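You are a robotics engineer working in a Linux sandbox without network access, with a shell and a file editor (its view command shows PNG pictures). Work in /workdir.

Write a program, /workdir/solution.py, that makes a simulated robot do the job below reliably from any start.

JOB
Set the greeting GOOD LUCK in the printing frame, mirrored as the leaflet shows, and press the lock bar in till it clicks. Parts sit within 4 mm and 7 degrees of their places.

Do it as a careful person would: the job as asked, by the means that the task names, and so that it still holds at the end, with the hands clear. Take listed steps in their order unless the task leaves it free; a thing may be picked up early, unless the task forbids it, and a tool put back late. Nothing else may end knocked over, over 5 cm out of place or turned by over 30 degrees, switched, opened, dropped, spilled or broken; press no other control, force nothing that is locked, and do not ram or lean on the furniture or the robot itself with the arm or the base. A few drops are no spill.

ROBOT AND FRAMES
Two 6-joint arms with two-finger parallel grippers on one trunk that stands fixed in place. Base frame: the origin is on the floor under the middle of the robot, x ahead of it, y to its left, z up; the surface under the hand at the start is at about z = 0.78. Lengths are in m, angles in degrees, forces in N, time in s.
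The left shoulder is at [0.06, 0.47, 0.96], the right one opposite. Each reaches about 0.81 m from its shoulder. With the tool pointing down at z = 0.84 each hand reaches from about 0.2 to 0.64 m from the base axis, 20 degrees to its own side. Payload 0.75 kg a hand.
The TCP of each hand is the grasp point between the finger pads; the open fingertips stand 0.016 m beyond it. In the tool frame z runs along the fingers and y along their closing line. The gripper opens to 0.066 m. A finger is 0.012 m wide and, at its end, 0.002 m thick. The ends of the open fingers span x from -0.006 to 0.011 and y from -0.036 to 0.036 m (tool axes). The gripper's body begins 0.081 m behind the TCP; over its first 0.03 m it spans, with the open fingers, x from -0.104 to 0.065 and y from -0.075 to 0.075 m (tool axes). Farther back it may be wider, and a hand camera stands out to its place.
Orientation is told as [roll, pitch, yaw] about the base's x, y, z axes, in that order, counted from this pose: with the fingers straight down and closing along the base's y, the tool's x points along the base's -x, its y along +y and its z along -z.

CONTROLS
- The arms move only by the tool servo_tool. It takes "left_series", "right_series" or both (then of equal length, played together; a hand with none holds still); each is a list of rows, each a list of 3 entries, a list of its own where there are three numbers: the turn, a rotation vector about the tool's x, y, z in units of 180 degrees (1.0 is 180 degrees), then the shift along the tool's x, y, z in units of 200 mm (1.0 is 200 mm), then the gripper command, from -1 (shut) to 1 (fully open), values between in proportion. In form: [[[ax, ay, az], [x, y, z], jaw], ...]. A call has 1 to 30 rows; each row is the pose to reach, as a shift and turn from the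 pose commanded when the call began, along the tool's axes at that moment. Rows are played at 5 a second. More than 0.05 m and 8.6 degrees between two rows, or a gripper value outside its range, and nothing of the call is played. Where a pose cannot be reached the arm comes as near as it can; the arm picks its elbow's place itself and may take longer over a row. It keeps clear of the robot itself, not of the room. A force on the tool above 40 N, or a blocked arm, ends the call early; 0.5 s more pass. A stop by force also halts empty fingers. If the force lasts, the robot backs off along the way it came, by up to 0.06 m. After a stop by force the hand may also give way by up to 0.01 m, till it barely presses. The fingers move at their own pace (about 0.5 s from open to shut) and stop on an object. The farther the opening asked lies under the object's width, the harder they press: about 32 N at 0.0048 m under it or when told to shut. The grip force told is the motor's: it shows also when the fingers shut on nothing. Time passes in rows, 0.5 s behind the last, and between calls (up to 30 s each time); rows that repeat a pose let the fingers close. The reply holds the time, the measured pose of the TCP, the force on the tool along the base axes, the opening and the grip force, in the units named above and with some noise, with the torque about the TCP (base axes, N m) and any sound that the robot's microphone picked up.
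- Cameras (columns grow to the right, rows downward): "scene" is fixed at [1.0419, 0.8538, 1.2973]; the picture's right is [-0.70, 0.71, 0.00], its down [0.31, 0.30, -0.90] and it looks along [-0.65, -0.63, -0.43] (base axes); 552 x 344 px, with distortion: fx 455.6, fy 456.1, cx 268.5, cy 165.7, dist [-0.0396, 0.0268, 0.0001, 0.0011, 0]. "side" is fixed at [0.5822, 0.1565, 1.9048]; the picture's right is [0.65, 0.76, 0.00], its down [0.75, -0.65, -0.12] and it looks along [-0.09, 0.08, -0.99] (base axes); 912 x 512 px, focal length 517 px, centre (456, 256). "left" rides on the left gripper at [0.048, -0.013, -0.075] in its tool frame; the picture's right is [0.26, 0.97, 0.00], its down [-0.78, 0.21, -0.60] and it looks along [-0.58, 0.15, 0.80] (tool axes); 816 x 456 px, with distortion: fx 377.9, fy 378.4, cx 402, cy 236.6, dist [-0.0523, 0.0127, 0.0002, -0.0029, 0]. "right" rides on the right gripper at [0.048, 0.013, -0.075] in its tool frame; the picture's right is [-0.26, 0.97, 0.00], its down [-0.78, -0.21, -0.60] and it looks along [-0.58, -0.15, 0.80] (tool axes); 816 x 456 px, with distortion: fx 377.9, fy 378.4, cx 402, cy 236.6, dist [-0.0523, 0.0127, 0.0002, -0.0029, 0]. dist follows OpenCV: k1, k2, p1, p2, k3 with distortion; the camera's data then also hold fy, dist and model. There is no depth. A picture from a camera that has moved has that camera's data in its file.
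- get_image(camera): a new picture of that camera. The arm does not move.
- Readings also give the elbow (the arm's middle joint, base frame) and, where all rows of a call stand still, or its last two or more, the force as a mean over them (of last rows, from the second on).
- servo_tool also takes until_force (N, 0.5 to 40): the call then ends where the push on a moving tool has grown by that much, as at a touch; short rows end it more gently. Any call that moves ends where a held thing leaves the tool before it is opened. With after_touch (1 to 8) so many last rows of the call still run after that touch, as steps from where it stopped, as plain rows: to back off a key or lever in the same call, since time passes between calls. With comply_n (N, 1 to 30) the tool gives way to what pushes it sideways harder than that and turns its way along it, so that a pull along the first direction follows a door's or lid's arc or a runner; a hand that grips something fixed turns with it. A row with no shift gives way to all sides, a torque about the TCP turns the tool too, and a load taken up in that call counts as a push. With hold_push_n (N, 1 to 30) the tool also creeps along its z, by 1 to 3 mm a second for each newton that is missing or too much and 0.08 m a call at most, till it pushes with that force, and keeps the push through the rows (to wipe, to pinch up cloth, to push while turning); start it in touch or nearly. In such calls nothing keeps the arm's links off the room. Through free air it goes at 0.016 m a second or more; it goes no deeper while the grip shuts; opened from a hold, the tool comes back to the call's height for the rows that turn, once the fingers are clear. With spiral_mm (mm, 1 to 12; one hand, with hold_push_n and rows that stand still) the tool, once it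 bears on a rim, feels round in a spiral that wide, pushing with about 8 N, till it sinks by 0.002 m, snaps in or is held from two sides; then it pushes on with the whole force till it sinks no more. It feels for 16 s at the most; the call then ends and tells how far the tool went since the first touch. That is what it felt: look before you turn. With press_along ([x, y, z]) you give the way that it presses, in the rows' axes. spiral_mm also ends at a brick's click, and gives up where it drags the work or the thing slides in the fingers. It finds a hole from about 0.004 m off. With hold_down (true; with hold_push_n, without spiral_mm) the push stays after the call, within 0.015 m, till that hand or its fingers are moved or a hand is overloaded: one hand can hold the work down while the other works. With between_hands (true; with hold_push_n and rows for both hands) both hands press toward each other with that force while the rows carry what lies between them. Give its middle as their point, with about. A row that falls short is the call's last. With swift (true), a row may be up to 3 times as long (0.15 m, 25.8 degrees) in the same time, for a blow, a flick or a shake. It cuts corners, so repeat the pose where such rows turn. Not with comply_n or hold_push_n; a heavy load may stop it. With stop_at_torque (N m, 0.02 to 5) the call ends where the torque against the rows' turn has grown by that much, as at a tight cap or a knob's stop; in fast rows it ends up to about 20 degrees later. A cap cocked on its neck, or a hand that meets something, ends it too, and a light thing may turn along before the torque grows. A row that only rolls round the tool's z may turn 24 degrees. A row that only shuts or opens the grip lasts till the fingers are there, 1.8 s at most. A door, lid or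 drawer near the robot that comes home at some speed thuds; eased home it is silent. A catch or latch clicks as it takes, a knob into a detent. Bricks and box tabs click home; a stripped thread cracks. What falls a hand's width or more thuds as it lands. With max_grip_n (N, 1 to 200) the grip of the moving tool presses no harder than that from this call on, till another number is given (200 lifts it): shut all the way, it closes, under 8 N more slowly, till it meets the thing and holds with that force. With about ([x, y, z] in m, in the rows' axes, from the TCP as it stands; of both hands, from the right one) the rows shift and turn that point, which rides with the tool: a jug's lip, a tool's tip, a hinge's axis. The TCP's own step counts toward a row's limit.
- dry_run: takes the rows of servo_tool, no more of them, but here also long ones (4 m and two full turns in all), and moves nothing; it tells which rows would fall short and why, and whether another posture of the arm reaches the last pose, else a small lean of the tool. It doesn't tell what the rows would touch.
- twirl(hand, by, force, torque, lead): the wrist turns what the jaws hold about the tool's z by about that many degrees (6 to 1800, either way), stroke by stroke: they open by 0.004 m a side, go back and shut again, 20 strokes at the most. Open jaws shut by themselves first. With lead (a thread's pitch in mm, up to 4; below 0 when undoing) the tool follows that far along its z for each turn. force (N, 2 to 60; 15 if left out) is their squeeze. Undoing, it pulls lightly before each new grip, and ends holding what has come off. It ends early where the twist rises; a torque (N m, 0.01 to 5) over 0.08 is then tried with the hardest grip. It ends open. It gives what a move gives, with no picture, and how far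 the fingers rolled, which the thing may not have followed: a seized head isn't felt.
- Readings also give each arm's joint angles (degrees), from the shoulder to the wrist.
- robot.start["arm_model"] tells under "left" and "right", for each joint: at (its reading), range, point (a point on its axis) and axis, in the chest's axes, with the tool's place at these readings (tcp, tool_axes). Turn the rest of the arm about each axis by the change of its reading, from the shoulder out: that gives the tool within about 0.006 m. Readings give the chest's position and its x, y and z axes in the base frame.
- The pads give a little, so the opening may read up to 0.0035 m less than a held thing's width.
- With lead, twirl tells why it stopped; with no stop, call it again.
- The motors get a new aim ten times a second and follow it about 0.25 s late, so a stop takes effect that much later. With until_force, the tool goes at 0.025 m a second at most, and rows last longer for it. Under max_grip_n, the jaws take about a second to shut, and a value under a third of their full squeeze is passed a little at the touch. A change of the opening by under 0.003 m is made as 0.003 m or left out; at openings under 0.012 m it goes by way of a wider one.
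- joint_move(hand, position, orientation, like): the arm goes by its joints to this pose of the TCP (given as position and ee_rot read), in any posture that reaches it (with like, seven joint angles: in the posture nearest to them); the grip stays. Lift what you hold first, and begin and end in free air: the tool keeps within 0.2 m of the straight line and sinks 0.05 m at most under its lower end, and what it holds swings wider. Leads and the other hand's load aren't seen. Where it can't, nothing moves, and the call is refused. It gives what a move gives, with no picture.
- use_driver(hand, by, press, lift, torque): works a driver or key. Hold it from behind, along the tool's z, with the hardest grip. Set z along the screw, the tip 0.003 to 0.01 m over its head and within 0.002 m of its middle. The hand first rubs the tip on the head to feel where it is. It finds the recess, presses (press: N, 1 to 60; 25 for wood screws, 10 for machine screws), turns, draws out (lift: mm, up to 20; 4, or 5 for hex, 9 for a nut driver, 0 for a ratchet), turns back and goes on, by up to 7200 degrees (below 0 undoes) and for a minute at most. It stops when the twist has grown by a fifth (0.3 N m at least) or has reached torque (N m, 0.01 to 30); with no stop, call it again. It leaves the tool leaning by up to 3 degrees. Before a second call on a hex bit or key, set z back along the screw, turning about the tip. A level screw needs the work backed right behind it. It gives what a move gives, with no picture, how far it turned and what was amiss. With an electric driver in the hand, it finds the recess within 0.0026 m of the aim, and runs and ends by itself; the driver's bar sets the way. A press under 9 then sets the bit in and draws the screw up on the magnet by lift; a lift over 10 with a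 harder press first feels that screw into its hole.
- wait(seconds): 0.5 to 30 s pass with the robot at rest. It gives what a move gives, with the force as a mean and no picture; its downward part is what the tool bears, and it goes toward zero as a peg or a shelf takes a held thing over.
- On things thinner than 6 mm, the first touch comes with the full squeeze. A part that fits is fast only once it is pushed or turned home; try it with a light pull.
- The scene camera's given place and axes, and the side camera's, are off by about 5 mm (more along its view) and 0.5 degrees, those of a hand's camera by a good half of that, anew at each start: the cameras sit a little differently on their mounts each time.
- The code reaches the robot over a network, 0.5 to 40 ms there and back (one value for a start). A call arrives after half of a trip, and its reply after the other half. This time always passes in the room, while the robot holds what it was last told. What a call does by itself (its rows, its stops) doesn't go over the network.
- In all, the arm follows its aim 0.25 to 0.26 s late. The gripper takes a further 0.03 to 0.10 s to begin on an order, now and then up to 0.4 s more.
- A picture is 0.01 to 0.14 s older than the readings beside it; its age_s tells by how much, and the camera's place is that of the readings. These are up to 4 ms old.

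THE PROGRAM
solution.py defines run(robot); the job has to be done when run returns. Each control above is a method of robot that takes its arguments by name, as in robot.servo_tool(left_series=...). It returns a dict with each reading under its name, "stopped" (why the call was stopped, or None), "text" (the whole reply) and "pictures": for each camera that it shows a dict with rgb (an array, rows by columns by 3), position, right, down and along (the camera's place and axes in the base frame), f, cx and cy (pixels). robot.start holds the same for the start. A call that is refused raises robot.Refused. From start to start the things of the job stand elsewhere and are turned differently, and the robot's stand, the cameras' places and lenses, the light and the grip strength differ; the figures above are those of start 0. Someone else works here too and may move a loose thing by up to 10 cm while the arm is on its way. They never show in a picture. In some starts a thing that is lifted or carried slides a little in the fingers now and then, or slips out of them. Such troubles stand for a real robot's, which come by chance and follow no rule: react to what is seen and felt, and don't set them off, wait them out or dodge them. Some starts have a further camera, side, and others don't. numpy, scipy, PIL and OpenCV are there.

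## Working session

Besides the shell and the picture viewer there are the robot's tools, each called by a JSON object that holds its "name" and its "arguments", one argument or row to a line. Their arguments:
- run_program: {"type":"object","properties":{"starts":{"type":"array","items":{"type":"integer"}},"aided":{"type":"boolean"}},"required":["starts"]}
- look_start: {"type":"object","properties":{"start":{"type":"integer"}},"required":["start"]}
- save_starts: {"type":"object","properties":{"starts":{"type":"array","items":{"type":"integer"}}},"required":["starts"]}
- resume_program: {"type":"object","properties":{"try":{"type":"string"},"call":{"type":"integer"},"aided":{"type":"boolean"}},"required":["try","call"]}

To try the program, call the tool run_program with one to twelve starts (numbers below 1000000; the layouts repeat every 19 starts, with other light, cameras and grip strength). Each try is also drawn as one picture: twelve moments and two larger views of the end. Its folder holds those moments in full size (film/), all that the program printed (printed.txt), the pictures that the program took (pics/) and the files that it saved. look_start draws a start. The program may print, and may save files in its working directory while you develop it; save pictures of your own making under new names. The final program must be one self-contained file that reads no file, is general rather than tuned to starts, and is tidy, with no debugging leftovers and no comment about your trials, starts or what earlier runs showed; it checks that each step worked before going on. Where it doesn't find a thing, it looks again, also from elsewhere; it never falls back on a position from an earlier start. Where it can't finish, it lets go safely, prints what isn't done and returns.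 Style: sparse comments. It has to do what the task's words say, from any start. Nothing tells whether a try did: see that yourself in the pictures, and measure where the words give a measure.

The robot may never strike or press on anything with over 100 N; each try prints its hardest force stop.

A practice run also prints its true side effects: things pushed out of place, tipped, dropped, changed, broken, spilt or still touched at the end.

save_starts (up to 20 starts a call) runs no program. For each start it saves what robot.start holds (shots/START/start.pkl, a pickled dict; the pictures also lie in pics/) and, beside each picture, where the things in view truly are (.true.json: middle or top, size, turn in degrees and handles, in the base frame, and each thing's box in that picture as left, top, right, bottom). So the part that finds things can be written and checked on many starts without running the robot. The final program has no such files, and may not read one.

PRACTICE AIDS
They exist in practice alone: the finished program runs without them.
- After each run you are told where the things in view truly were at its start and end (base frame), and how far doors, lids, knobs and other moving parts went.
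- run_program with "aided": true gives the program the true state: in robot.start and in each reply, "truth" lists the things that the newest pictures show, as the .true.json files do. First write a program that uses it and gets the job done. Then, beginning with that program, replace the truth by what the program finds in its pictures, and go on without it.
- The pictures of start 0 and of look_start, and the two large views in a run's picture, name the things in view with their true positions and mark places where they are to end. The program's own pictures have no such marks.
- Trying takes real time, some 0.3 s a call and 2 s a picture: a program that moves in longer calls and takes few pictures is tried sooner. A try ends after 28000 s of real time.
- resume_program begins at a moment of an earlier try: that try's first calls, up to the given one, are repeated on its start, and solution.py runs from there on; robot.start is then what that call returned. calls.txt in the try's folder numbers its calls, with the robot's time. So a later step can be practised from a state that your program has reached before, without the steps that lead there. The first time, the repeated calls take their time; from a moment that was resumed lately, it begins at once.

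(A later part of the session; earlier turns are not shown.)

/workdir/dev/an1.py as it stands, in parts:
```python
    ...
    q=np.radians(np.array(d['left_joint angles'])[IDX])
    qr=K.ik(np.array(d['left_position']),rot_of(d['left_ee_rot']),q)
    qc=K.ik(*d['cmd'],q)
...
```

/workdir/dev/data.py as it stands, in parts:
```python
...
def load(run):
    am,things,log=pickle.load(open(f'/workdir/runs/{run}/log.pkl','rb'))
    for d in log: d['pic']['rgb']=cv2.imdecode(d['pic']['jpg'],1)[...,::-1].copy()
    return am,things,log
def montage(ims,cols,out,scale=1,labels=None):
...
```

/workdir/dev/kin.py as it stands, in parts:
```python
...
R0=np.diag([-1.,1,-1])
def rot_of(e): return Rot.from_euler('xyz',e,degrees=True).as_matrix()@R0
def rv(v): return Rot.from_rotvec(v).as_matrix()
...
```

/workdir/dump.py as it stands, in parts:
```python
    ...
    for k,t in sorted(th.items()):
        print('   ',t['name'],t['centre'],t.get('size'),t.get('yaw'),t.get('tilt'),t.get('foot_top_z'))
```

View /workdir/pics/m.png

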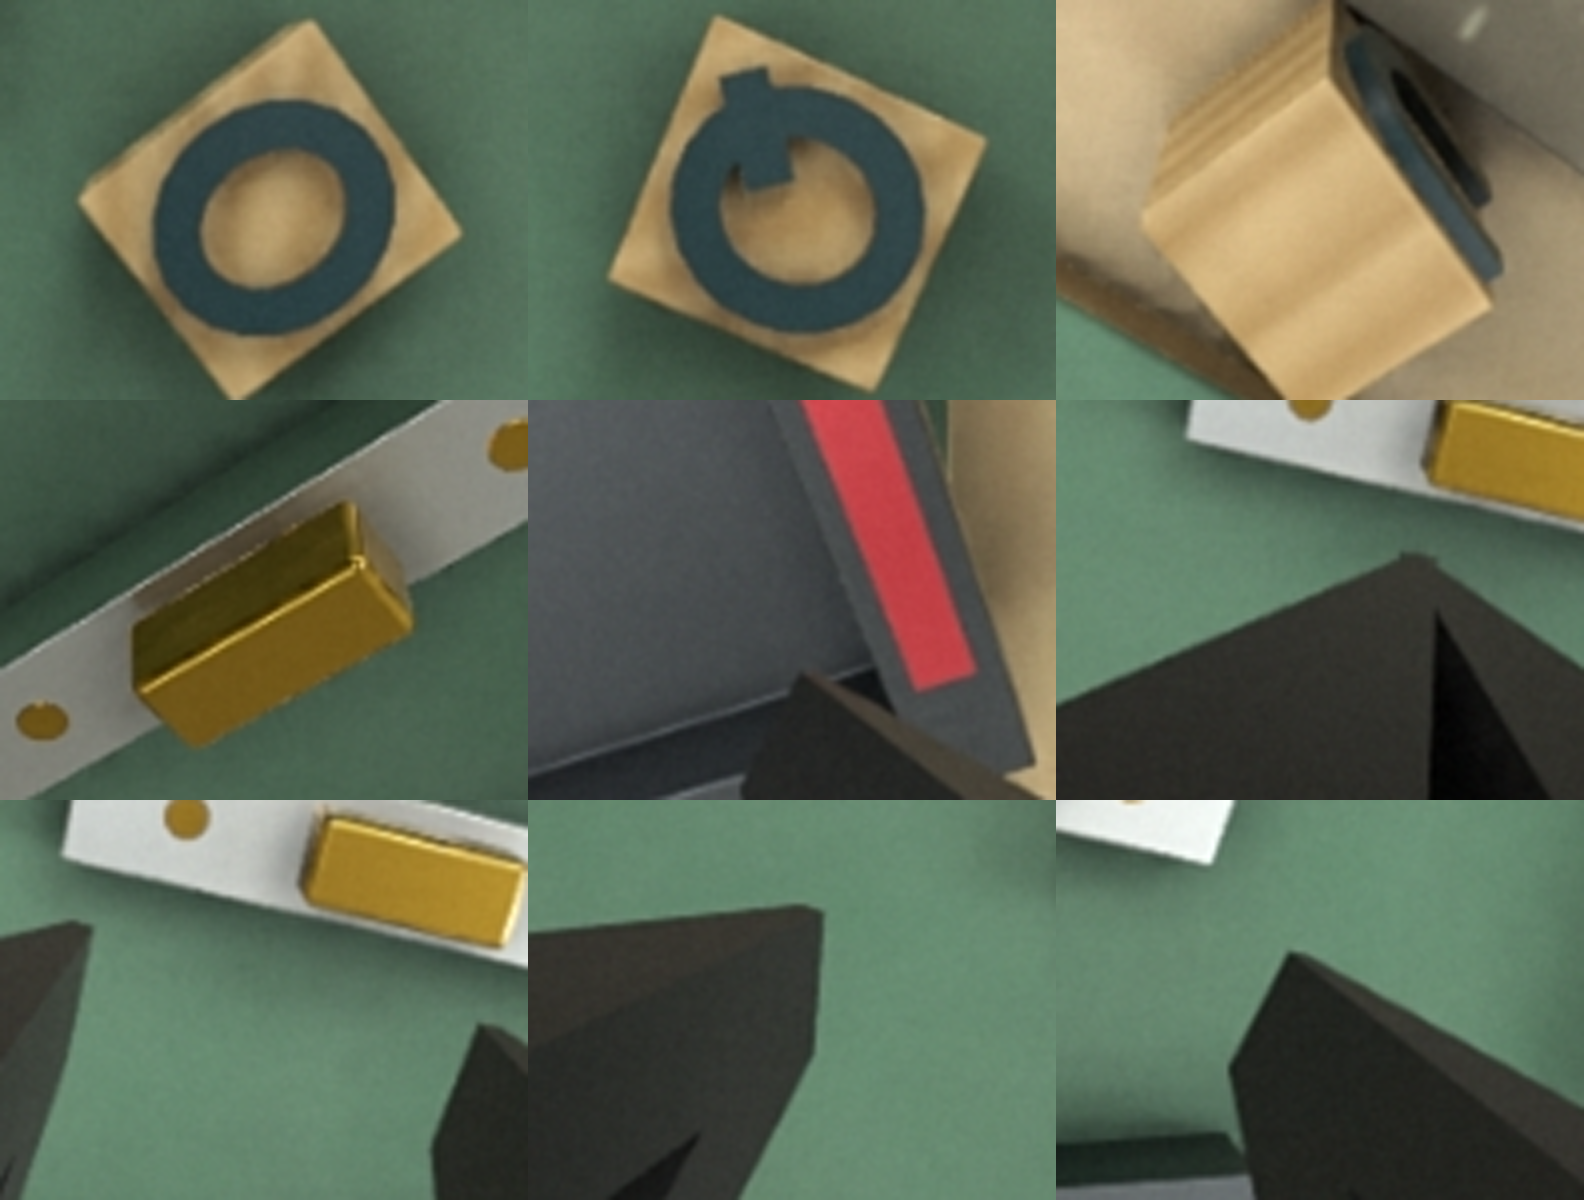

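```bash
cd /workdir; cat > dev/vis0.py <<'E'
import numpy as np, cv2
from scipy.spatial.transform import Rotation as Rot
from kin import *
def rz(a): return rv([0,0,a])
class View:
    def __init__(s,pic,hand,width):
        s.rgb=pic['rgb']; s.hand=hand; s.width=width
        s.img=np.sqrt(s.rgb.astype(np.float32)/255+0.01)
        s.lin=s.rgb.astype(np.float32)/255
        s.f=np.array([pic['f'],pic.get('fy',pic['f'])]); s.c=np.array([pic['cx'],pic['cy']]); s.d=np.array(pic.get('dist',np.zeros(5)))
        U,_,V=np.linalg.svd(np.array([pic['right'],pic['down'],pic['along']]).T)
        s.Rk=U@V; s.tk=np.array(pic['position']); s.R=s.Rk.copy(); s.t=s.tk.copy()
        m=np.zeros(s.rgb.shape[:2],np.uint8)
        if hand=='left': polys=[[(-5,135),(290,110),(292,175),(140,460),(-5,460)],[(505,215),(530,178),(820,335),(820,460),(545,460)]]
        else: polys=[[(-5,325),(290,178),(318,220),(278,460),(-5,460)],[(530,118),(820,135),(820,460),(680,460),(530,175)]]
        for p in polys: cv2.fillPoly(m,[np.array(p,np.int32)],1)
        s.free=m==0
    def cam(s,P): return (P-s.t)@s.R
    def pix(s,C):
        z=np.maximum(C[...,2],1e-3); x=np.clip(C[...,0]/z,-2,2); y=np.clip(C[...,1]/z,-2,2); r=x*x+y*y
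        k1,k2,p1,p2,k3=s.d; k=1+r*(k1+r*(k2+r*k3))
        return np.stack([x*k+2*p1*x*y+p2*(r+2*x*x),y*k+p1*(r+2*y*y)+2*p2*x*y],-1)*s.f+s.c
    def project(s,P): return s.pix(s.cam(P))
class Shape:
    def __init__(s): s.rows=[]; s.boxes=[]; s.tags=[]
    def edge(s,a,b,n1,n2,w1,w2,n,tag,convex=True):
        a,b=np.array(a,float),np.array(b,float); t=(b-a)/np.linalg.norm(b-a)
        for f in np.linspace(.08,.92,n): s.rows.append(np.r_[a+f*(b-a),t,n1,n2,w1,w2,convex]); s.tags.append(tag)
    def box(s,c,size,n,tag,solid=True,bottom=True):
        c=np.array(c,float);h=np.array(size)/2;I=np.eye(3)
        if solid: s.boxes.append((c,h))
        for k in range(3):
            i,j=(k+1)%3,(k+2)%3
            for a in(-1,1):
                for b in(-1,1):
                    m=c+a*h[i]*I[i]+b*h[j]*I[j]
                    low=m[2]<c[2]-1e-6
                    if low and not bottom: continue
                    s.edge(m-h[k]*I[k],m+h[k]*I[k],a*I[i],b*I[j],-2*b*h[j]*I[j],-2*a*h[i]*I[i],n[k],tag+('_b' if low else '_v' if k==2 else '_t'))
    def flat(s,pts,n,tag):
        for a,b in zip(pts,np.roll(pts,-1,0)): s.edge(a,b,[0,0,1],[0,0,1],[1,1,1],[1,1,1],n if np.linalg.norm(np.subtract(a,b))>0.01 else 2,tag)
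    def done(s):
        A=np.array(s.rows); s.P,s.T,s.N1,s.N2,s.W1,s.W2=[A[:,3*i:3*i+3] for i in range(6)]; s.convex=A[:,18]>0; s.tags=np.array(s.tags); return s
def rect(w,h,z,cy=0): return np.array([[-w/2,cy-h/2,z],[w/2,cy-h/2,z],[w/2,cy+h/2,z],[-w/2,cy+h/2,z]])
def make(name,p):
    s=Shape()
    if name=='board': s.box([0,0,.0045],[p['bw'],p['bh'],.009],[60,30,1],'board',bottom=False)
    elif name=='frame':
        W,H,Z,w,h,F=p['fw'],p['fh'],p['fz'],p['iw'],p['ih'],p['floor']
        s.box([0,0,Z/2],[W,H,Z],[24,24,4],'fo',solid=False)
        s.boxes+=[(np.array([0,0,F/2]),np.array([W,H,F])/2)]
        for sg in(-1,1):
            s.boxes+=[(np.array([sg*(W+w)/4,0,Z/2]),np.array([(W-w)/2,H,Z])/2),(np.array([0,sg*(H+h)/4,Z/2]),np.array([W,(H-h)/2,Z])/2)]
        c=rect(w,h,Z)
        for a,b in zip(c,np.roll(c,-1,0)):
            o=(a+b)/2*[1,1,0];o/=np.linalg.norm(o); dz=np.array([0,0,F-Z])
            s.edge(a,b,[0,0,1],-o,o*.012,dz,20,'fi_t')
            s.edge(a+dz,b+dz,[0,0,1],-o,-o*.05,-dz,20,'fi_b',False)
        s.flat(rect(p['sw'],p['sh'],p['sz'],p['sy']),20,'stripe')
    elif name=='spacer': s.box([0,0,p['spz']/2],[p['spw'],p['sph'],p['spz']],[24,5,5],'sp')
    elif name=='lock':
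        s.box([0,0,p['lz']/2],[p['lw'],p['lh'],p['lz']],[24,5,4],'lk')
        s.box([0,0,(p['lz']+p['kz'])/2],[p['kw'],p['kh'],p['kz']-p['lz']],[8,4,3],'knob')
        for sg in(-1,1):
            a=np.arange(10)*np.pi/5; pts=np.c_[sg*p['rx']+p['rr']*np.cos(a),p['rr']*np.sin(a),np.full(10,p['rz'])]
            for q,t in zip(pts,a): s.rows.append(np.r_[q,-np.sin(t),np.cos(t),0,0,0,1,0,0,1,np.ones(6),1]); s.tags.append('rivet')
    else:
        s.box([0,0,p['bz']/2],[p['w'+name],p['bd'],p['bz']],[9,9,7],'blk')
    return s.done()
class Body:
    def __init__(s,name,R,t,p): s.name=name;s.R=R;s.t=t;s.shape=make(name,p);s.R0=R.copy();s.t0=t.copy(); s.rest=True
def visible(v,bodies):
    out=[]
    for bi,b in enumerate(bodies):
        S=b.shape;P=S.P@b.R.T+b.t; e=(v.t-b.t)@b.R-S.P
        f1=(e*S.N1).sum(1)>0;f2=(e*S.N2).sum(1)>0
        ok=np.where(S.convex,f1|f2,f1&f2); C=v.cam(P); uv=v.pix(C)
        ok&=(C[:,2]>0.03)&(uv[:,0]>6)&(uv[:,0]<809)&(uv[:,1]>6)&(uv[:,1]<449)
        i=np.nonzero(ok)[0]; i=i[v.free[uv[i,1].astype(int),uv[i,0].astype(int)]]
        if not len(i): continue
        P=P[i];uv=uv[i]; t=v.project(P+1e-4*S.T[i]@b.R.T)-uv; L=np.linalg.norm(t,axis=1); n=np.c_[-t[:,1],t[:,0]]/L[:,None]
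        ok=L/1e-4*C[i,2]/v.f[0]>0.25
        for f,W in((f1,S.W1),(f2,S.W2)):
            wd=np.abs(((v.project(P+W[i]@b.R.T)-uv)*n).sum(1)); ok&=~f[i]|(wd>3.5)|(W[i,0]==1)
        for o in bodies:
            O=(P-o.t)@o.R; D=(v.t-o.t)@o.R-O
            for c,h in o.shape.boxes:
                hh=h-2e-4 if o is b or o.name=='board' else h+5e-4
                a=(c-hh-O)/D;bb=(c+hh-O)/D
                lo=np.minimum(a,bb).max(1);hi=np.maximum(a,bb).min(1); ok&=~((hi>lo)&(hi>0.005))
        out.append((bi,i[ok],uv[ok],n[ok]))
    return out
def search(v,uv,n,r,img=None):
    img=v.img if img is None else img
    st=np.arange(-r-1,r+1.01,0.5); t=np.c_[n[:,1],-n[:,0]]
    prof=0
    for k in(-1.2,0,1.2):
        q=(uv[:,None]+st[None,:,None]*n[:,None]+k*t[:,None]).astype(np.float32)
        prof=prof+cv2.remap(img,q[...,0],q[...,1],cv2.INTER_CUBIC,borderMode=cv2.BORDER_REPLICATE)/3
    g=np.linalg.norm(prof[:,3:]-prof[:,:-3],axis=2); x=(st[3:]+st[:-3])/2
    pk=np.zeros_like(g,bool); pk[:,1:-1]=(g[:,1:-1]>=g[:,:-2])&(g[:,1:-1]>g[:,2:])
    sc=np.where(pk,g*np.exp(-0.5*(x/(0.7*r))**2),0); j=np.clip(sc.argmax(1),1,len(x)-2); i=np.arange(len(j))
    a,b,c=g[i,j-1],g[i,j],g[i,j+1]
    return x[j]+0.25*(a-c)/np.minimum(a-2*b+c,-1e-6), np.where(sc[i,j]>0,b,0)
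def coarse(v,bodies):
    vis=visible(v,bodies); P=np.vstack([(bodies[b].shape.P[i]@bodies[b].R.T+bodies[b].t) for b,i,_,_ in vis]); n=np.vstack([x[3] for x in vis])
    ang=np.round(np.arctan2(n[:,1],n[:,0])/np.pi*8).astype(int)%8
    im=cv2.GaussianBlur(v.img,(0,0),1); gx=cv2.Sobel(im,-1,1,0)/8;gy=cv2.Sobel(im,-1,0,1)/8
    E=[]
    for k in range(8):
        a=k*np.pi/8; e=np.linalg.norm(gx*np.cos(a)+gy*np.sin(a),axis=2)-np.linalg.norm(-gx*np.sin(a)+gy*np.cos(a),axis=2)
        e=np.clip(e/0.025,0,1)*v.free; E.append(cv2.GaussianBlur(cv2.dilate(e.astype(np.float32),np.ones((5,5))),(0,0),1.5))
    E=np.array(E); C=v.cam(P); best=(-1,)
    g=np.radians(np.arange(-7,7.1,0.5))
    for roll in np.radians(np.arange(-6,6.1,1.5)):
        W=np.array([[a,b,roll] for a in g for b in g]); Rs=Rot.from_rotvec(W).as_matrix()
        uv=v.pix(C[::2]@Rs); sc=E[ang[::2],np.clip(uv[...,1],0,455).astype(int),np.clip(uv[...,0],0,815).astype(int)].mean(1)
        if sc.max()>best[0]: best=(sc.max(),Rs[sc.argmax()])
    v.R=v.R@best[1]; return best[0]
def matches(v,bodies,r,img=None):
    out=[]
    for bi,i,uv,n in visible(v,bodies):
        if len(i):
            d,g=search(v,uv,n,r,img); k=g>0.02
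            out.append((bi,i[k],uv[k]+d[k,None]*n[k],n[k],np.minimum(g[k]/0.08,1)))
    return out
def bundle(views,bodies,p,free,r,sig,its=3,movebodies=True,lin=False):
    M=[matches(v,bodies,r,v.lin if lin else None) for v in views]; nv,nb=len(views),len(bodies); N=6*(nv+nb)+len(free)
    dS={}
    for k in free:
        q=dict(p);q[k]+=1e-5
        dS[k]={nm:(make(nm,q).P-make(nm,p).P)/1e-5 for nm in {b.name for b in bodies}}
    for it in range(its):
        H=np.zeros((N,N));g=np.zeros(N);res=[]
        for vi,(v,ms) in enumerate(zip(views,M)):
            for bi,i,m,n,w in ms:
                b=bodies[bi];P=b.shape.P[i]@b.R.T+b.t;C=v.cam(P);e=((m-v.pix(C))*n).sum(1)
                G=np.c_[n,-(n*C[:,:2]).sum(1)/C[:,2]]*v.f[0]/C[:,2:]@v.R.T
                J=np.c_[-G,-np.cross(P-v.t,G),G,np.cross(P-b.t,G)]
                if free: J=np.c_[J,np.array([((dS[k][b.name][i]@b.R.T)*G).sum(1) for k in free]).T]
                ix=np.r_[6*vi+np.arange(6),6*(nv+bi)+np.arange(6),6*(nv+nb)+np.arange(len(free))].astype(int)
                ww=w/(1+(e/sig)**2)**2/0.5**2
                H[np.ix_(ix,ix)]+=J.T@(J*ww[:,None]);g[ix]+=J.T@(ww*e); res.append((vi,b.shape.tags[i],e,w))
            ix=6*vi+np.arange(6);pw=1/np.r_[[.015]*3,[.08]*3]**2
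            H[ix,ix]+=pw;g[ix]+=pw*np.r_[v.tk-v.t,Rot.from_matrix(v.Rk@v.R.T).as_rotvec()]
            v.H=H[np.ix_(ix,ix)].copy()
        for bi,b in enumerate(bodies):
            ix=6*(nv+bi)+np.arange(6);pw=1/(np.r_[3e-4,3e-4,1e-5,1e-4,1e-4,.006] if b.rest else np.r_[[.003]*3,[.1]*3])**2
            if not movebodies: pw=pw*0+1e14
            H[ix,ix]+=pw;g[ix]+=pw*np.r_[b.t0-b.t,Rot.from_matrix(b.R0@b.R.T).as_rotvec()]
        ix=np.arange(6*(nv+nb),N);H[ix,ix]+=1/.002**2
        d=np.linalg.solve(H,g)
        for k,o in enumerate(views+bodies): o.t=o.t+d[6*k:6*k+3];o.R=rv(d[6*k+3:6*k+6])@o.R
        for k,x in zip(free,d[6*(nv+nb):]): p[k]+=x
        if free:
            for b in bodies: b.shape=make(b.name,p)
    return res
def draw(v,bodies,s=2):
    im=cv2.resize(v.rgb,None,fx=s,fy=s,interpolation=cv2.INTER_CUBIC)
    for bi,i,uv,n in visible(v,bodies):
        for u in uv: cv2.circle(im,tuple(np.round(((u+.5)*s-.5)*16).astype(int)),16,(255,0,255),-1,cv2.LINE_AA,4)
    return im
P0=dict(bw=.5,bh=.22,fw=.115,fh=.110,fz=.016,iw=.091,ih=.086,floor=.004,sw=.081,sh=.006,sz=.0162,sy=.049,spw=.09,sph=.016,spz=.016,lw=.09,lh=.018,lz=.012,kw=.028,kh=.012,kz=.022,rx=.03,rr=.003,rz=.0122,bd=.025,bz=.021,wg=.022,wo=.023,wd=.022,wl=.02,wu=.024,wc=.022,wk=.025,wt=.021,wq=.024,wp=.02)
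def from_truth(things,p):
    B=[]
    for t in things:
        nm=t['name']; nm=nm[7] if nm.startswith('letter') else {'printing frame':'frame','project board':'board','spacer bar':'spacer','lock bar':'lock'}.get(nm)
        if nm is None or t['tilt']>0: continue
        B.append(Body(nm,rz(np.radians(t['yaw'])),np.r_[t['centre'][:2],t['foot_top_z'][0]],p))
    return B
E
cat > dev/fit1.py <<'E'
import sys;sys.path.insert(0,'dev')
from vis0 import *; from data import *
import time
for run in('006_start4','006_start9'):
    am,th,log=load(run); p=dict(P0); B=from_truth(th,p); V=[]
    for d in log:
        if d['tag']=='jaw': continue
        v=View(d['pic'],d['hand'],0); v.d0=d; sc=coarse(v,B)
        for r,sg in((10,5),(6,3),(4,1.5),(3,1)): res=bundle([v],B,p,[],r,sg,movebodies=False)
        e=np.concatenate([x[2] for x in res]); v.q=(np.abs(e)<1).mean(); v.n=len(e)
        V.append(v)
    print(run,[(round(v.q,2),v.n) for v in V])
    pickle.dump([(v.R,v.t,v.q,v.n) for v in V],open(f'dev/{run}_poses.pkl','wb'))
    montage([draw(V[i],B,1) for i in(1,12,24,33,45,55)],2,run+'.png')
E
time python3 dev/fit1.py | sed 's/np.float64//g'
```

```text
006_start4 [((0.7), 438), ((0.79), 342), ((0.64), 303), ((0.78), 455), ((0.67), 699), ((0.85), 231), ((0.75), 430), ((0.77), 386), ((0.79), 382), ((0.83), 275), ((0.88), 83), ((0.88), 215), ((0.7), 337), ((0.81), 248), ((0.78), 330), ((0.84), 365), ((0.8), 610), ((0.78), 367), ((0.71), 606), ((0.85), 231), ((0.84), 350), ((0.72), 626), ((0.83), 312), ((0.69), 428), ((0.88), 283), ((0.8), 530), ((0.82), 500), ((0.83), 557), ((0.75), 492), ((0.79), 548), ((0.79), 455), ((0.87), 631), ((0.83), 415), ((0.82), 575), ((0.81), 464), ((0.79), 751), ((0.52), 118), ((0.65), 134), ((0.76), 200), ((0.64), 165), ((0.55), 313), ((0.79), 183),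 ((0.85), 143), ((0.56), 102), ((0.74), 202), ((0.82), 155), ((0.81), 196), ((0.57), 207), ((0.65), 188), ((0.74), 195), ((0.61), 180), ((0.72), 112), ((0.66), 89), ((0.66), 199), ((0.82), 148), ((0.77), 648), ((0.76), 538), ((0.79), 713), ((0.57), 407), ((0.66), 390)]
006_start9 [((0.67), 503), ((0.71), 457), ((0.74), 457), ((0.66), 543), ((0.76), 291), ((0.84), 498), ((0.79), 572), ((0.65), 639), ((0.78), 296), ((0.72), 375), ((0.65), 333), ((0.72), 358), ((0.67), 344), ((0.8), 583), ((0.82), 192), ((0.7), 149), ((0.83), 240), ((0.73), 464), ((0.92), 138), ((0.84), 79), ((0.83), 225), ((0.71), 229), ((0.79), 428), ((0.77), 571), ((0.78), 250), ((0.73), 463), ((0.79), 212), ((0.7), 252), ((0.79), 456), ((0.83), 662), ((0.82), 490), ((0.77), 596), ((0.83), 659), ((0.85), 618), ((0.83), 604), ((0.77), 552), ((0.85), 612), ((0.84), 618), ((0.72), 654), ((0.76), 179), ((0.77), 208), ((0.71), 394), ((0.73), 214), ((0.71), 326), ((0.63), 291), ((0.68), 468), ((0.67), 381), ((0.66), 196), ((0.68), 213), ((0.78), 429), ((0.69), 234), ((0.73), 477), ((0.72), 652), ((0.87), 323), ((0.67), 614), ((0.78), 186), ((0.89), 158), ((0.78), 308), ((0.75), 224), ((0.77), 904), ((0.85), 661), ((0.85), 579), ((0.63), 503), ((0.73), 531)]
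real	1m33.545s
user	1m26.725s
sys	0m6.607s
```

View /workdir/pics/006_start9.png

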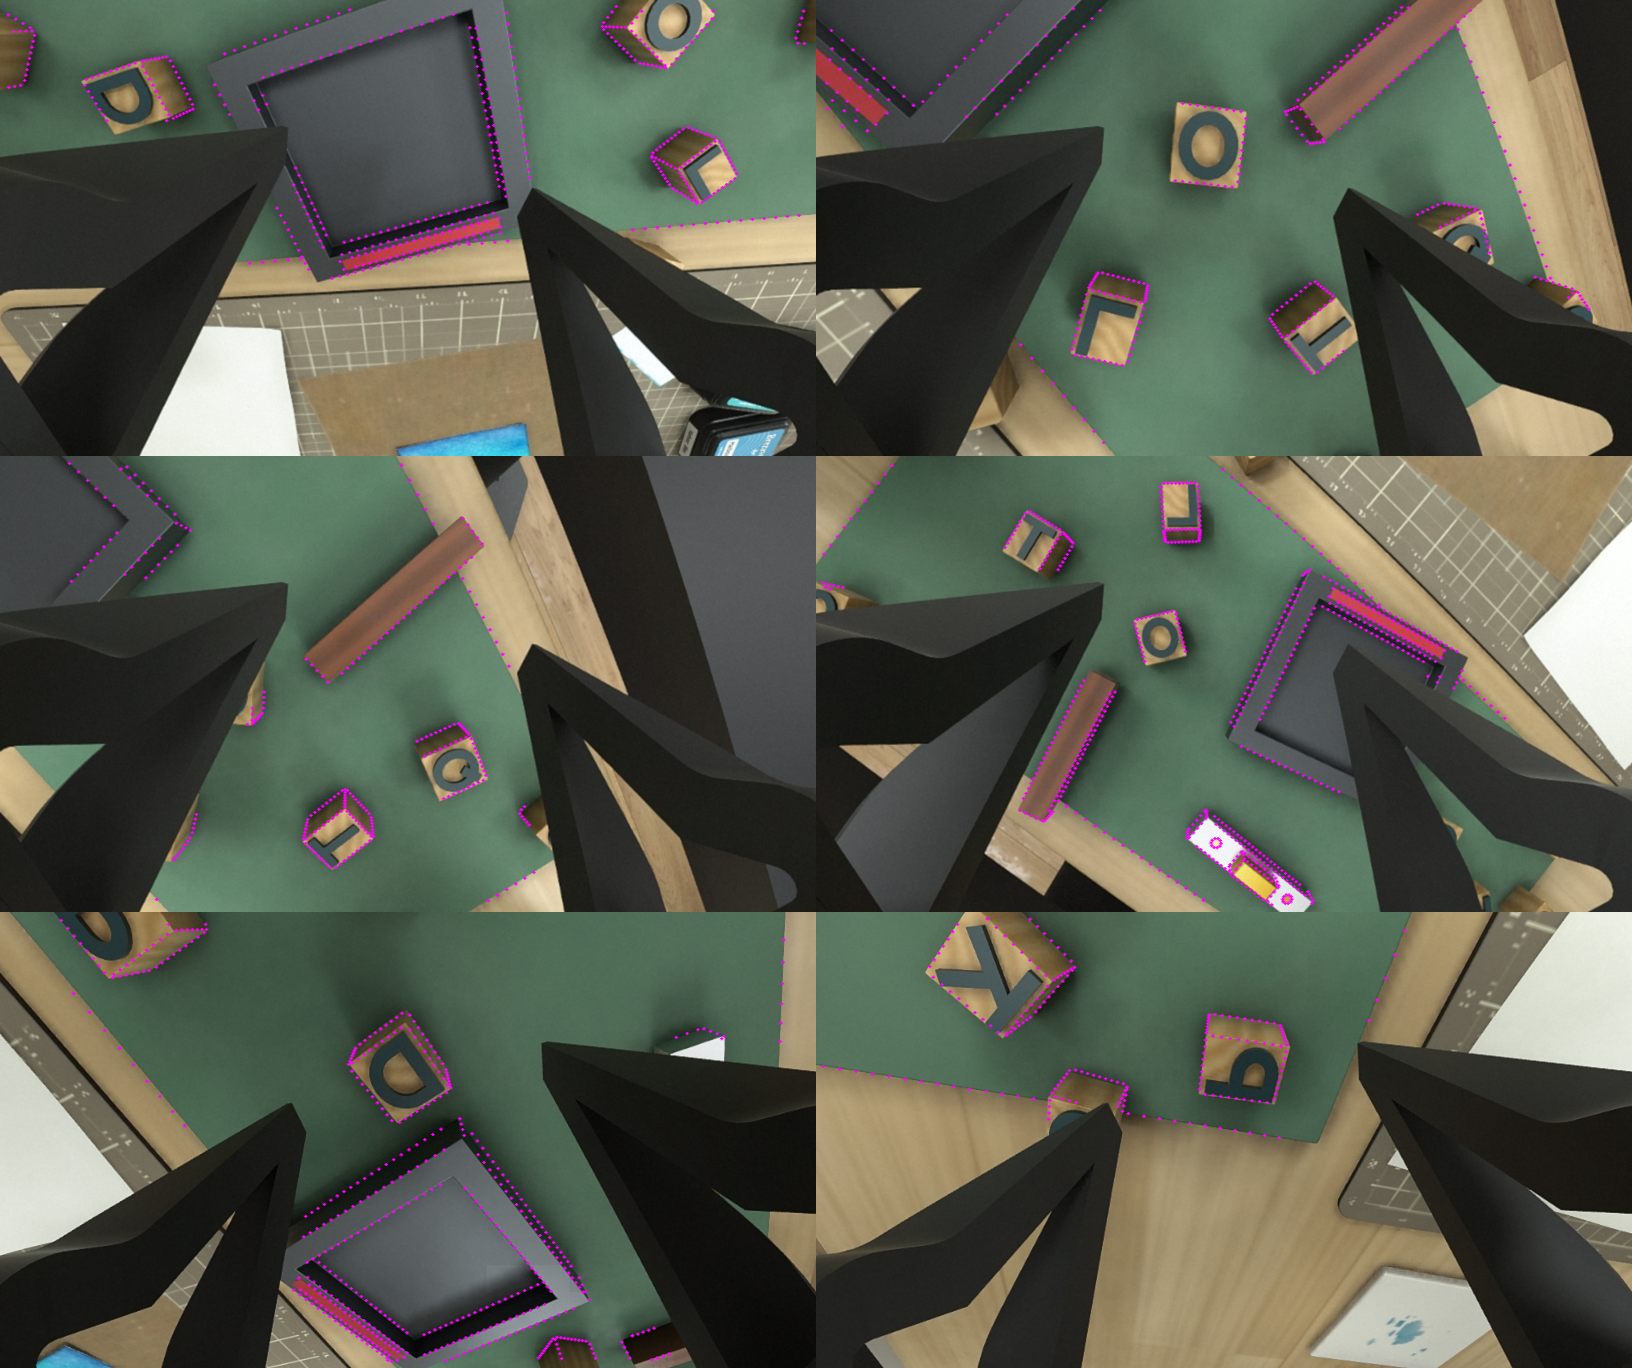

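```bash
cd /workdir; export OMP_NUM_THREADS=1 OPENBLAS_NUM_THREADS=1; cat > dev/fit2.py <<'E'
import sys;sys.path.insert(0,'dev')
from vis0 import *; from data import *
run=sys.argv[1]
for mode in('sqrt','srgb','lin'):
    am,th,log=load(run); p=dict(P0); B=from_truth(th,p); V=[]
    poses=pickle.load(open(f'dev/{run}_poses.pkl','rb'))
    for d,ps in zip([d for d in log if d['tag']!='jaw'],poses):
        v=View(d['pic'],d['hand'],0); v.R,v.t=ps[:2]; V.append(v)
        if mode=='srgb': v.img=v.lin
        if mode=='lin': v.img=v.lin**2.2*1.5
        v.lin=None
    free=[k for k in p if k not in('bw','bh')]
    for r,sg in((4,1.5),(3,1),(2,.7),(2,.5)): res=bundle(V,B,p,free,r,sg,its=2)
    e=np.concatenate([x[2] for x in res]); tg=np.concatenate([x[1] for x in res])
    print(mode,len(e),np.median(np.abs(e)).round(3),{k:round(v*1000,2) for k,v in p.items()})
    print({t:(int((tg==t).sum()),float(np.median(np.abs(e[tg==t])).round(2))) for t in sorted(set(tg))})
    pickle.dump(([(v.R,v.t,v.H) for v in V],[(b.name,b.R,b.t) for b in B],p),open(f'dev/{run}_{mode}.pkl','wb'))
E
(python3 dev/fit2.py 006_start4 > dev/o4.txt & python3 dev/fit2.py 006_start9 > dev/o9.txt; wait); cat dev/o4.txt dev/o9.txt | sed "s/np.float64//g; s/np.str_//g; s/[()']//g"
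```

```text
sqrt 20784 0.242 {bw: 500.0, bh: 220.0, fw: 115.74, fh: 110.28, fz: 15.13, iw: 91.76, ih: 86.31, floor: 4.63, sw: 80.7, sh: 6.37, sz: 15.71, sy: 49.2, spw: 90.3, sph: 16.01, spz: 14.94, lw: 90.0, lh: 18.0, lz: 12.0, kw: 28.0, kh: 12.0, kz: 22.0, rx: 30.0, rr: 3.0, rz: 12.2, bd: 25.43, bz: 20.39, wg: 22.39, wo: 23.12, wd: 21.69, wl: 19.44, wu: 23.47, wc: 21.88, wk: 25.13, wt: 21.16, wq: 24.18, wp: 20.56}
{blk_b: 2695, 0.29, blk_t: 5505, 0.26, blk_v: 2887, 0.28, board_t: 1629, 0.29, board_v: 9, 0.62, fi_b: 1149, 0.36, fi_t: 1695, 0.24, fo_b: 545, 0.18, fo_t: 1942, 0.18, fo_v: 139, 0.45, sp_b: 420, 0.3, sp_t: 1015, 0.15, sp_v: 211, 0.27, stripe: 943, 0.14}
srgb 20860 0.229 {bw: 500.0, bh: 220.0, fw: 115.67, fh: 110.21, fz: 15.28, iw: 91.79, ih: 86.38, floor: 4.53, sw: 80.58, sh: 6.26, sz: 15.82, sy: 49.17, spw: 90.27, sph: 15.93, spz: 15.1, lw: 90.0, lh: 18.0, lz: 12.0, kw: 28.0, kh: 12.0, kz: 22.0, rx: 30.0, rr: 3.0, rz: 12.2, bd: 25.38, bz: 20.5, wg: 22.35, wo: 23.07, wd: 21.63, wl: 19.53, wu: 23.45, wc: 21.86, wk: 25.09, wt: 21.06, wq: 24.11, wp: 20.5}
{blk_b: 2691, 0.31, blk_t: 5554, 0.24, blk_v: 2890, 0.25, board_t: 1659, 0.29, board_v: 9, 0.73, fi_b: 1146, 0.42, fi_t: 1704, 0.23, fo_b: 540, 0.18, fo_t: 1935, 0.18, fo_v: 140, 0.38, sp_b: 424, 0.27, sp_t: 1014, 0.12, sp_v: 211, 0.23, stripe: 943, 0.11}
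lin 20025 0.217 {bw: 500.0, bh: 220.0, fw: 115.43, fh: 109.95, fz: 15.63, iw: 91.85, ih: 86.51, floor: 4.59, sw: 80.2, sh: 6.0, sz: 16.12, sy: 49.03, spw: 90.17, sph: 15.73, spz: 15.57, lw: 90.0, lh: 18.0, lz: 12.0, kw: 28.0, kh: 12.0, kz: 22.0, rx: 30.0, rr: 3.0, rz: 12.2, bd: 25.29, bz: 20.9, wg: 22.28, wo: 22.96, wd: 21.51, wl: 19.48, wu: 23.37, wc: 21.81, wk: 24.93, wt: 20.89, wq: 23.98, wp: 20.3}
{blk_b: 2203, 0.45, blk_t: 5553, 0.2, blk_v: 2718, 0.24, board_t: 1681, 0.2, board_v: 9, 0.87, fi_b: 1071, 0.57, fi_t: 1708, 0.22, fo_b: 513, 0.14, fo_t: 1922, 0.2, fo_v: 133, 0.23, sp_b: 352, 0.27, sp_t: 1017, 0.1, sp_v: 199, 0.33, stripe: 946, 0.11}
sqrt 26132 0.213 {bw: 500.0, bh: 220.0, fw: 115.64, fh: 110.08, fz: 15.24, iw: 91.73, ih: 86.35, floor: 4.71, sw: 80.77, sh: 6.37, sz: 15.81, sy: 49.17, spw: 90.21, sph: 15.98, spz: 15.22, lw: 90.26, lh: 18.07, lz: 10.85, kw: 27.03, kh: 10.79, kz: 21.5, rx: 30.08, rr: 2.9, rz: 11.01, bd: 25.46, bz: 20.55, wg: 22.5, wo: 23.07, wd: 21.55, wl: 19.46, wu: 24.0, wc: 21.73, wk: 24.97, wt: 21.04, wq: 24.05, wp: 20.57}
{blk_b: 2536, 0.32, blk_t: 5422, 0.2, blk_v: 2824, 0.23, board_t: 2448, 0.22, board_v: 4, 1.64, fi_b: 1198, 0.32, fi_t: 2045, 0.21, fo_b: 910, 0.19, fo_t: 2455, 0.19, fo_v: 207, 0.26, knob_b: 219, 0.42, knob_t: 463, 0.55, knob_v: 170, 0.4, lk_b: 439, 0.75, lk_t: 1050, 0.14, lk_v: 224, 0.44, rivet: 497, 0.17, sp_b: 427, 0.48, sp_t: 1168, 0.13, sp_v: 195, 0.23, stripe: 1231, 0.11}
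srgb 26109 0.203 {bw: 500.0, bh: 220.0, fw: 115.56, fh: 110.06, fz: 15.34, iw: 91.81, ih: 86.38, floor: 4.66, sw: 80.65, sh: 6.26, sz: 15.86, sy: 49.15, spw: 90.2, sph: 15.9, spz: 15.3, lw: 90.18, lh: 17.95, lz: 10.88, kw: 27.14, kh: 10.84, kz: 21.57, rx: 30.09, rr: 2.95, rz: 11.04, bd: 25.43, bz: 20.62, wg: 22.46, wo: 23.01, wd: 21.51, wl: 19.43, wu: 24.0, wc: 21.74, wk: 24.94, wt: 20.97, wq: 24.01, wp: 20.54}
{blk_b: 2541, 0.34, blk_t: 5425, 0.18, blk_v: 2817, 0.22, board_t: 2448, 0.21, board_v: 4, 1.68, fi_b: 1199, 0.34, fi_t: 2049, 0.21, fo_b: 898, 0.18, fo_t: 2456, 0.19, fo_v: 203, 0.21, knob_b: 219, 0.36, knob_t: 461, 0.57, knob_v: 171, 0.38, lk_b: 425, 0.74, lk_t: 1049, 0.14, lk_v: 223, 0.43, rivet: 497, 0.16, sp_b: 431, 0.42, sp_t: 1168, 0.11, sp_v: 195, 0.23, stripe: 1230, 0.1}
lin 25068 0.197 {bw: 500.0, bh: 220.0, fw: 115.23, fh: 109.87, fz: 15.69, iw: 91.85, ih: 86.4, floor: 4.83, sw: 80.19, sh: 5.96, sz: 16.11, sy: 49.11, spw: 90.11, sph: 15.71, spz: 15.77, lw: 89.9, lh: 17.7, lz: 11.1, kw: 27.33, kh: 10.9, kz: 21.72, rx: 30.06, rr: 3.03, rz: 11.27, bd: 25.33, bz: 20.99, wg: 22.37, wo: 22.87, wd: 21.43, wl: 19.36, wu: 24.0, wc: 21.68, wk: 24.86, wt: 20.83, wq: 23.87, wp: 20.45}
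{blk_b: 2116, 0.5, blk_t: 5423, 0.16, blk_v: 2728, 0.21, board_t: 2455, 0.16, board_v: 3, 1.25, fi_b: 1143, 0.41, fi_t: 2042, 0.21, fo_b: 757, 0.13, fo_t: 2439, 0.23, fo_v: 173, 0.22, knob_b: 212, 0.32, knob_t: 457, 0.62, knob_v: 170, 0.41, lk_b: 265, 0.73, lk_t: 1043, 0.13, lk_v: 215, 0.4, rivet: 498, 0.13, sp_b: 363, 0.61, sp_t: 1143, 0.12, sp_v: 192, 0.29, stripe: 1231, 0.09}
```

```bash
cd /workdir; export OMP_NUM_THREADS=1 OPENBLAS_NUM_THREADS=1; cat > dev/an2.py <<'E'
import sys;sys.path.insert(0,'dev')
from vis0 import *; from data import *
np.set_printoptions(precision=2,suppress=True,linewidth=200)
for run in('006_start4','006_start9'):
    am,th,log=load(run); log=[d for d in log if d['tag']!='jaw']
    poses,B,p=pickle.load(open(f'dev/{run}_lin.pkl','rb'))
    for hand in('left','right'):
        K=Kin(am[hand]); rows=[]
        for d,(R,t,H) in zip(log,poses):
            if d['hand']!=hand: continue
            v=View(d['pic'],hand,0); q=np.radians(np.array(d['r'][hand+'_joint angles'])[IDX])
            q=K.ik(np.array(d['r'][hand+'_position']),rot_of(d['r'][hand+'_ee_rot']),q)
            pt,Rt,J,A,P=K.fk(q,True)
            e=np.r_[t-v.tk,Rot.from_matrix(R@v.Rk.T).as_rotvec()]
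            Jc=np.vstack([np.cross(A,v.tk-P).T,A.T])
            C=np.linalg.inv(H)
            rows.append((q,e,Jc,C,Rt,pt,A,P,v.tk,Rt.T@(v.tk-pt),d['cmd']))
        print(run,hand,'mount',np.mean([r[9] for r in rows],0)*1000,np.std([r[9] for r in rows],0)*1000)
        for r in rows[::4]:
            etcp=r[1][:3]+np.cross(r[1][3:],r[5]-r[8])
            print('  q',np.degrees(r[0]).round(0),'tcp err',etcp*1000,'rot',np.degrees(r[1][3:]),'dq',np.degrees(np.linalg.solve(r[2],r[1])))
        pickle.dump(rows,open(f'dev/{run}_{hand}_err.pkl','wb'))
E
python3 dev/an2.py
```

```text
006_start4 left mount [ 48.1  -12.65 -73.9 ] [0.57 0.45 0.22]
  q [  39.   39.   65.   -0.   77. -121.] tcp err [ 0.23  2.48 -3.74] rot [1.65 0.78 3.56] dq [ 0.05  1.19 -1.39 -0.75  1.84  3.79]
  q [ 31.  38.  71.  16.  73. -94.] tcp err [-1.07  0.32 -4.14] rot [1.86 1.66 3.03] dq [ 0.27  1.12 -1.28 -0.79  1.53  4.1 ]
  q [  46.   24.   96.  -21.   43. -130.] tcp err [ 2.33  3.15 -4.97] rot [0.58 0.27 3.52] dq [ 0.08  1.13 -0.91 -1.39  1.53  4.16]
  q [ 57.  19. 106.   4.  61.  39.] tcp err [ 3.48  4.58 -4.22] rot [ 1.99 -0.46  3.15] dq [-0.2   0.83 -0.33 -1.37  0.69  3.79]
  q [ 48.  12. 109.   3.  64.  31.] tcp err [ 2.76  3.66 -3.62] rot [ 2.48 -0.25  3.23] dq [ 0.11  1.11 -0.76 -1.68  1.15  4.3 ]
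  q [ 62.  39.  68.  -8.  93. -23.] tcp err [ 3.16  3.49 -3.23] rot [ 2.05 -1.66  3.37] dq [-0.04  1.05 -0.82 -1.21  1.28  3.76]
  q [ 44.  26.  96. -13.  75. -36.] tcp err [ 2.59  3.72 -1.99] rot [ 1.8  -1.04  3.3 ] dq [-0.14  0.96 -0.75 -1.01  1.16  3.7 ]
  q [ 46.  28.  74.   2.  80. -93.] tcp err [ 1.    1.69 -3.99] rot [1.97 0.63 3.49] dq [ 0.1   1.33 -1.39 -0.8   1.81  3.81]
  q [ 45.  17.  90.   4.  64. -19.] tcp err [ 2.87  1.11 -4.27] rot [1.48 0.89 3.41] dq [ 0.07  1.32 -1.35 -1.14  1.44  3.99]
006_start4 right mount [ 48.46  12.85 -75.8 ] [0.3  0.27 0.15]
  q [ 49.  20. 102.   0.  59. 109.] tcp err [ 0.83 -1.5   0.7 ] rot [-4.01 -4.71 -1.59] dq [ 2.76 -0.19  0.13 -7.15  0.01  8.2 ]
  q [ 58.  47.  56.   0.  78. 118.] tcp err [ 2.4  -2.56  4.04] rot [ 0.93  1.35 -2.22] dq [-0.96 -0.56  0.27  1.69  0.2   0.88]
  q [51. 26. 95. 11. 76. 31.] tcp err [ 3.31 -3.47 -6.75] rot [-3.09  0.45 -2.87] dq [-0.32  1.83 -1.28 -0.86  1.48  3.48]
  q [47. 51. 51. 10. 96. 32.] tcp err [-1.01 -4.38 -3.15] rot [-0.5  -0.56 -1.03] dq [-0.09 -1.16  2.75 -0.47 -1.77  0.77]
  q [41. 51. 51.  8. 97. 26.] tcp err [ 2.42 -6.26 -3.93] rot [ 0.88  1.4  -1.75] dq [-1.37 -0.12  1.25  1.62 -0.64 -0.04]
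  q [  59.   27.   64.   -8.   88. -104.] tcp err [-0.36 -6.74 -6.78] rot [-1.15  0.08 -4.  ] dq [-0.14 -0.09  1.48 -0.55  0.17  3.88]
006_start9 left mount [ 47.97 -12.89 -73.81] [0.45 0.49 0.2 ]
  q [  49.   44.   56.   -0.   81. -111.] tcp err [0.31 4.48 0.93] rot [ 0.    1.21 -1.95] dq [-0.65 -0.15  0.1   0.86  0.83 -2.75]
  q [51. 40. 62.  0. 78.  0.] tcp err [-0.94  0.77  1.27] rot [ 0.48  0.96 -1.68] dq [-0.13  0.47 -1.08  0.41  1.61 -1.89]
  q [55. 30. 86. -8. 53. 28.] tcp err [ 0.05  1.63 -0.41] rot [ 0.73  0.33 -1.58] dq [-0.18  0.13 -0.24  0.3   0.67 -2.03]
  q [33. 27. 98. 28. 64. 68.] tcp err [2.55 0.41 2.19] rot [-1.06  0.37 -1.77] dq [-0.61  0.49 -1.03  0.61  1.44 -2.4 ]
  q [25. 32. 87. 25. 70. 64.] tcp err [2.39 0.27 1.79] rot [-0.94  0.14 -1.85] dq [-0.41  0.57 -1.17  0.44  1.31 -2.18]
  q [22. 43. 67. 24. 80. 66.] tcp err [2.98 0.59 2.81] rot [-1.06 -0.15 -1.92] dq [-0.39  0.61 -1.51  0.46  1.33 -2.16]
  q [ 39.  14. 112.  29.  60.  73.] tcp err [2.   0.18 2.21] rot [-0.84  0.21 -1.75] dq [-0.57  0.31 -0.74  0.46  1.18 -2.34]
  q [ 45.  20.  89.   0.  71. 129.] tcp err [2.16 2.1  1.47] rot [ 0.1   0.99 -1.84] dq [-0.66  0.41 -0.93  0.62  1.31 -2.7 ]
  q [ 32.  15.  98.  33.  53. 109.] tcp err [3.26 1.46 1.78] rot [-0.39 -0.13 -1.89] dq [-0.79  0.61 -1.12  0.73  1.58 -2.55]
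  q [ 57.  24.  78. -24.  92. -63.] tcp err [-1.08  3.9   1.21] rot [ 0.72  1.85 -1.34] dq [-0.47 -0.21  0.01  0.7   0.85 -2.56]
006_start9 right mount [ 48.42  12.63 -75.64] [0.53 0.23 0.18]
  q [ 44.  26.  94.   0.  62. 104.] tcp err [-6.23  2.64 -2.25] rot [ 1.9  -0.38 -3.46] dq [ 0.28 -1.15  2.43  1.33 -2.88  3.09]
  q [ 53.  41.  67.  -0.  73. 113.] tcp err [-6.71  3.8  -1.31] rot [ 1.57 -0.11 -3.31] dq [ 0.48 -1.12  2.31  0.96 -2.5   3.52]
  q [ 51.  31.  87.   0.  65. 111.] tcp err [-6.89  3.64 -1.6 ] rot [ 1.66 -0.31 -3.29] dq [ 0.54 -1.02  2.11  1.04 -2.58  3.35]
  q [ 66.  46.  52.  -0.  83. 126.] tcp err [-8.05  4.27 -1.19] rot [ 1.56  0.24 -3.23] dq [ 0.61 -1.07  2.2   0.92 -2.45  3.73]
  q [ 43.  39.  73.  -0.  70. 103.] tcp err [-5.39  2.6  -1.92] rot [ 1.47 -0.39 -3.35] dq [ 0.26 -1.16  2.49  0.99 -2.6   3.27]
  q [ 46.  42.  53.   5.  87. -95.] tcp err [ 1.78  5.22 -1.59] rot [ 1.22 -0.43 -3.26] dq [ 0.02  0.02  0.29  0.62 -1.76  3.09]
  q [61. 43. 51.  9. 92. 60.] tcp err [-5.74  0.49 -1.15] rot [ 0.79 -0.16 -3.29] dq [ 0.34 -1.93  3.71  0.6  -3.06  3.18]
```

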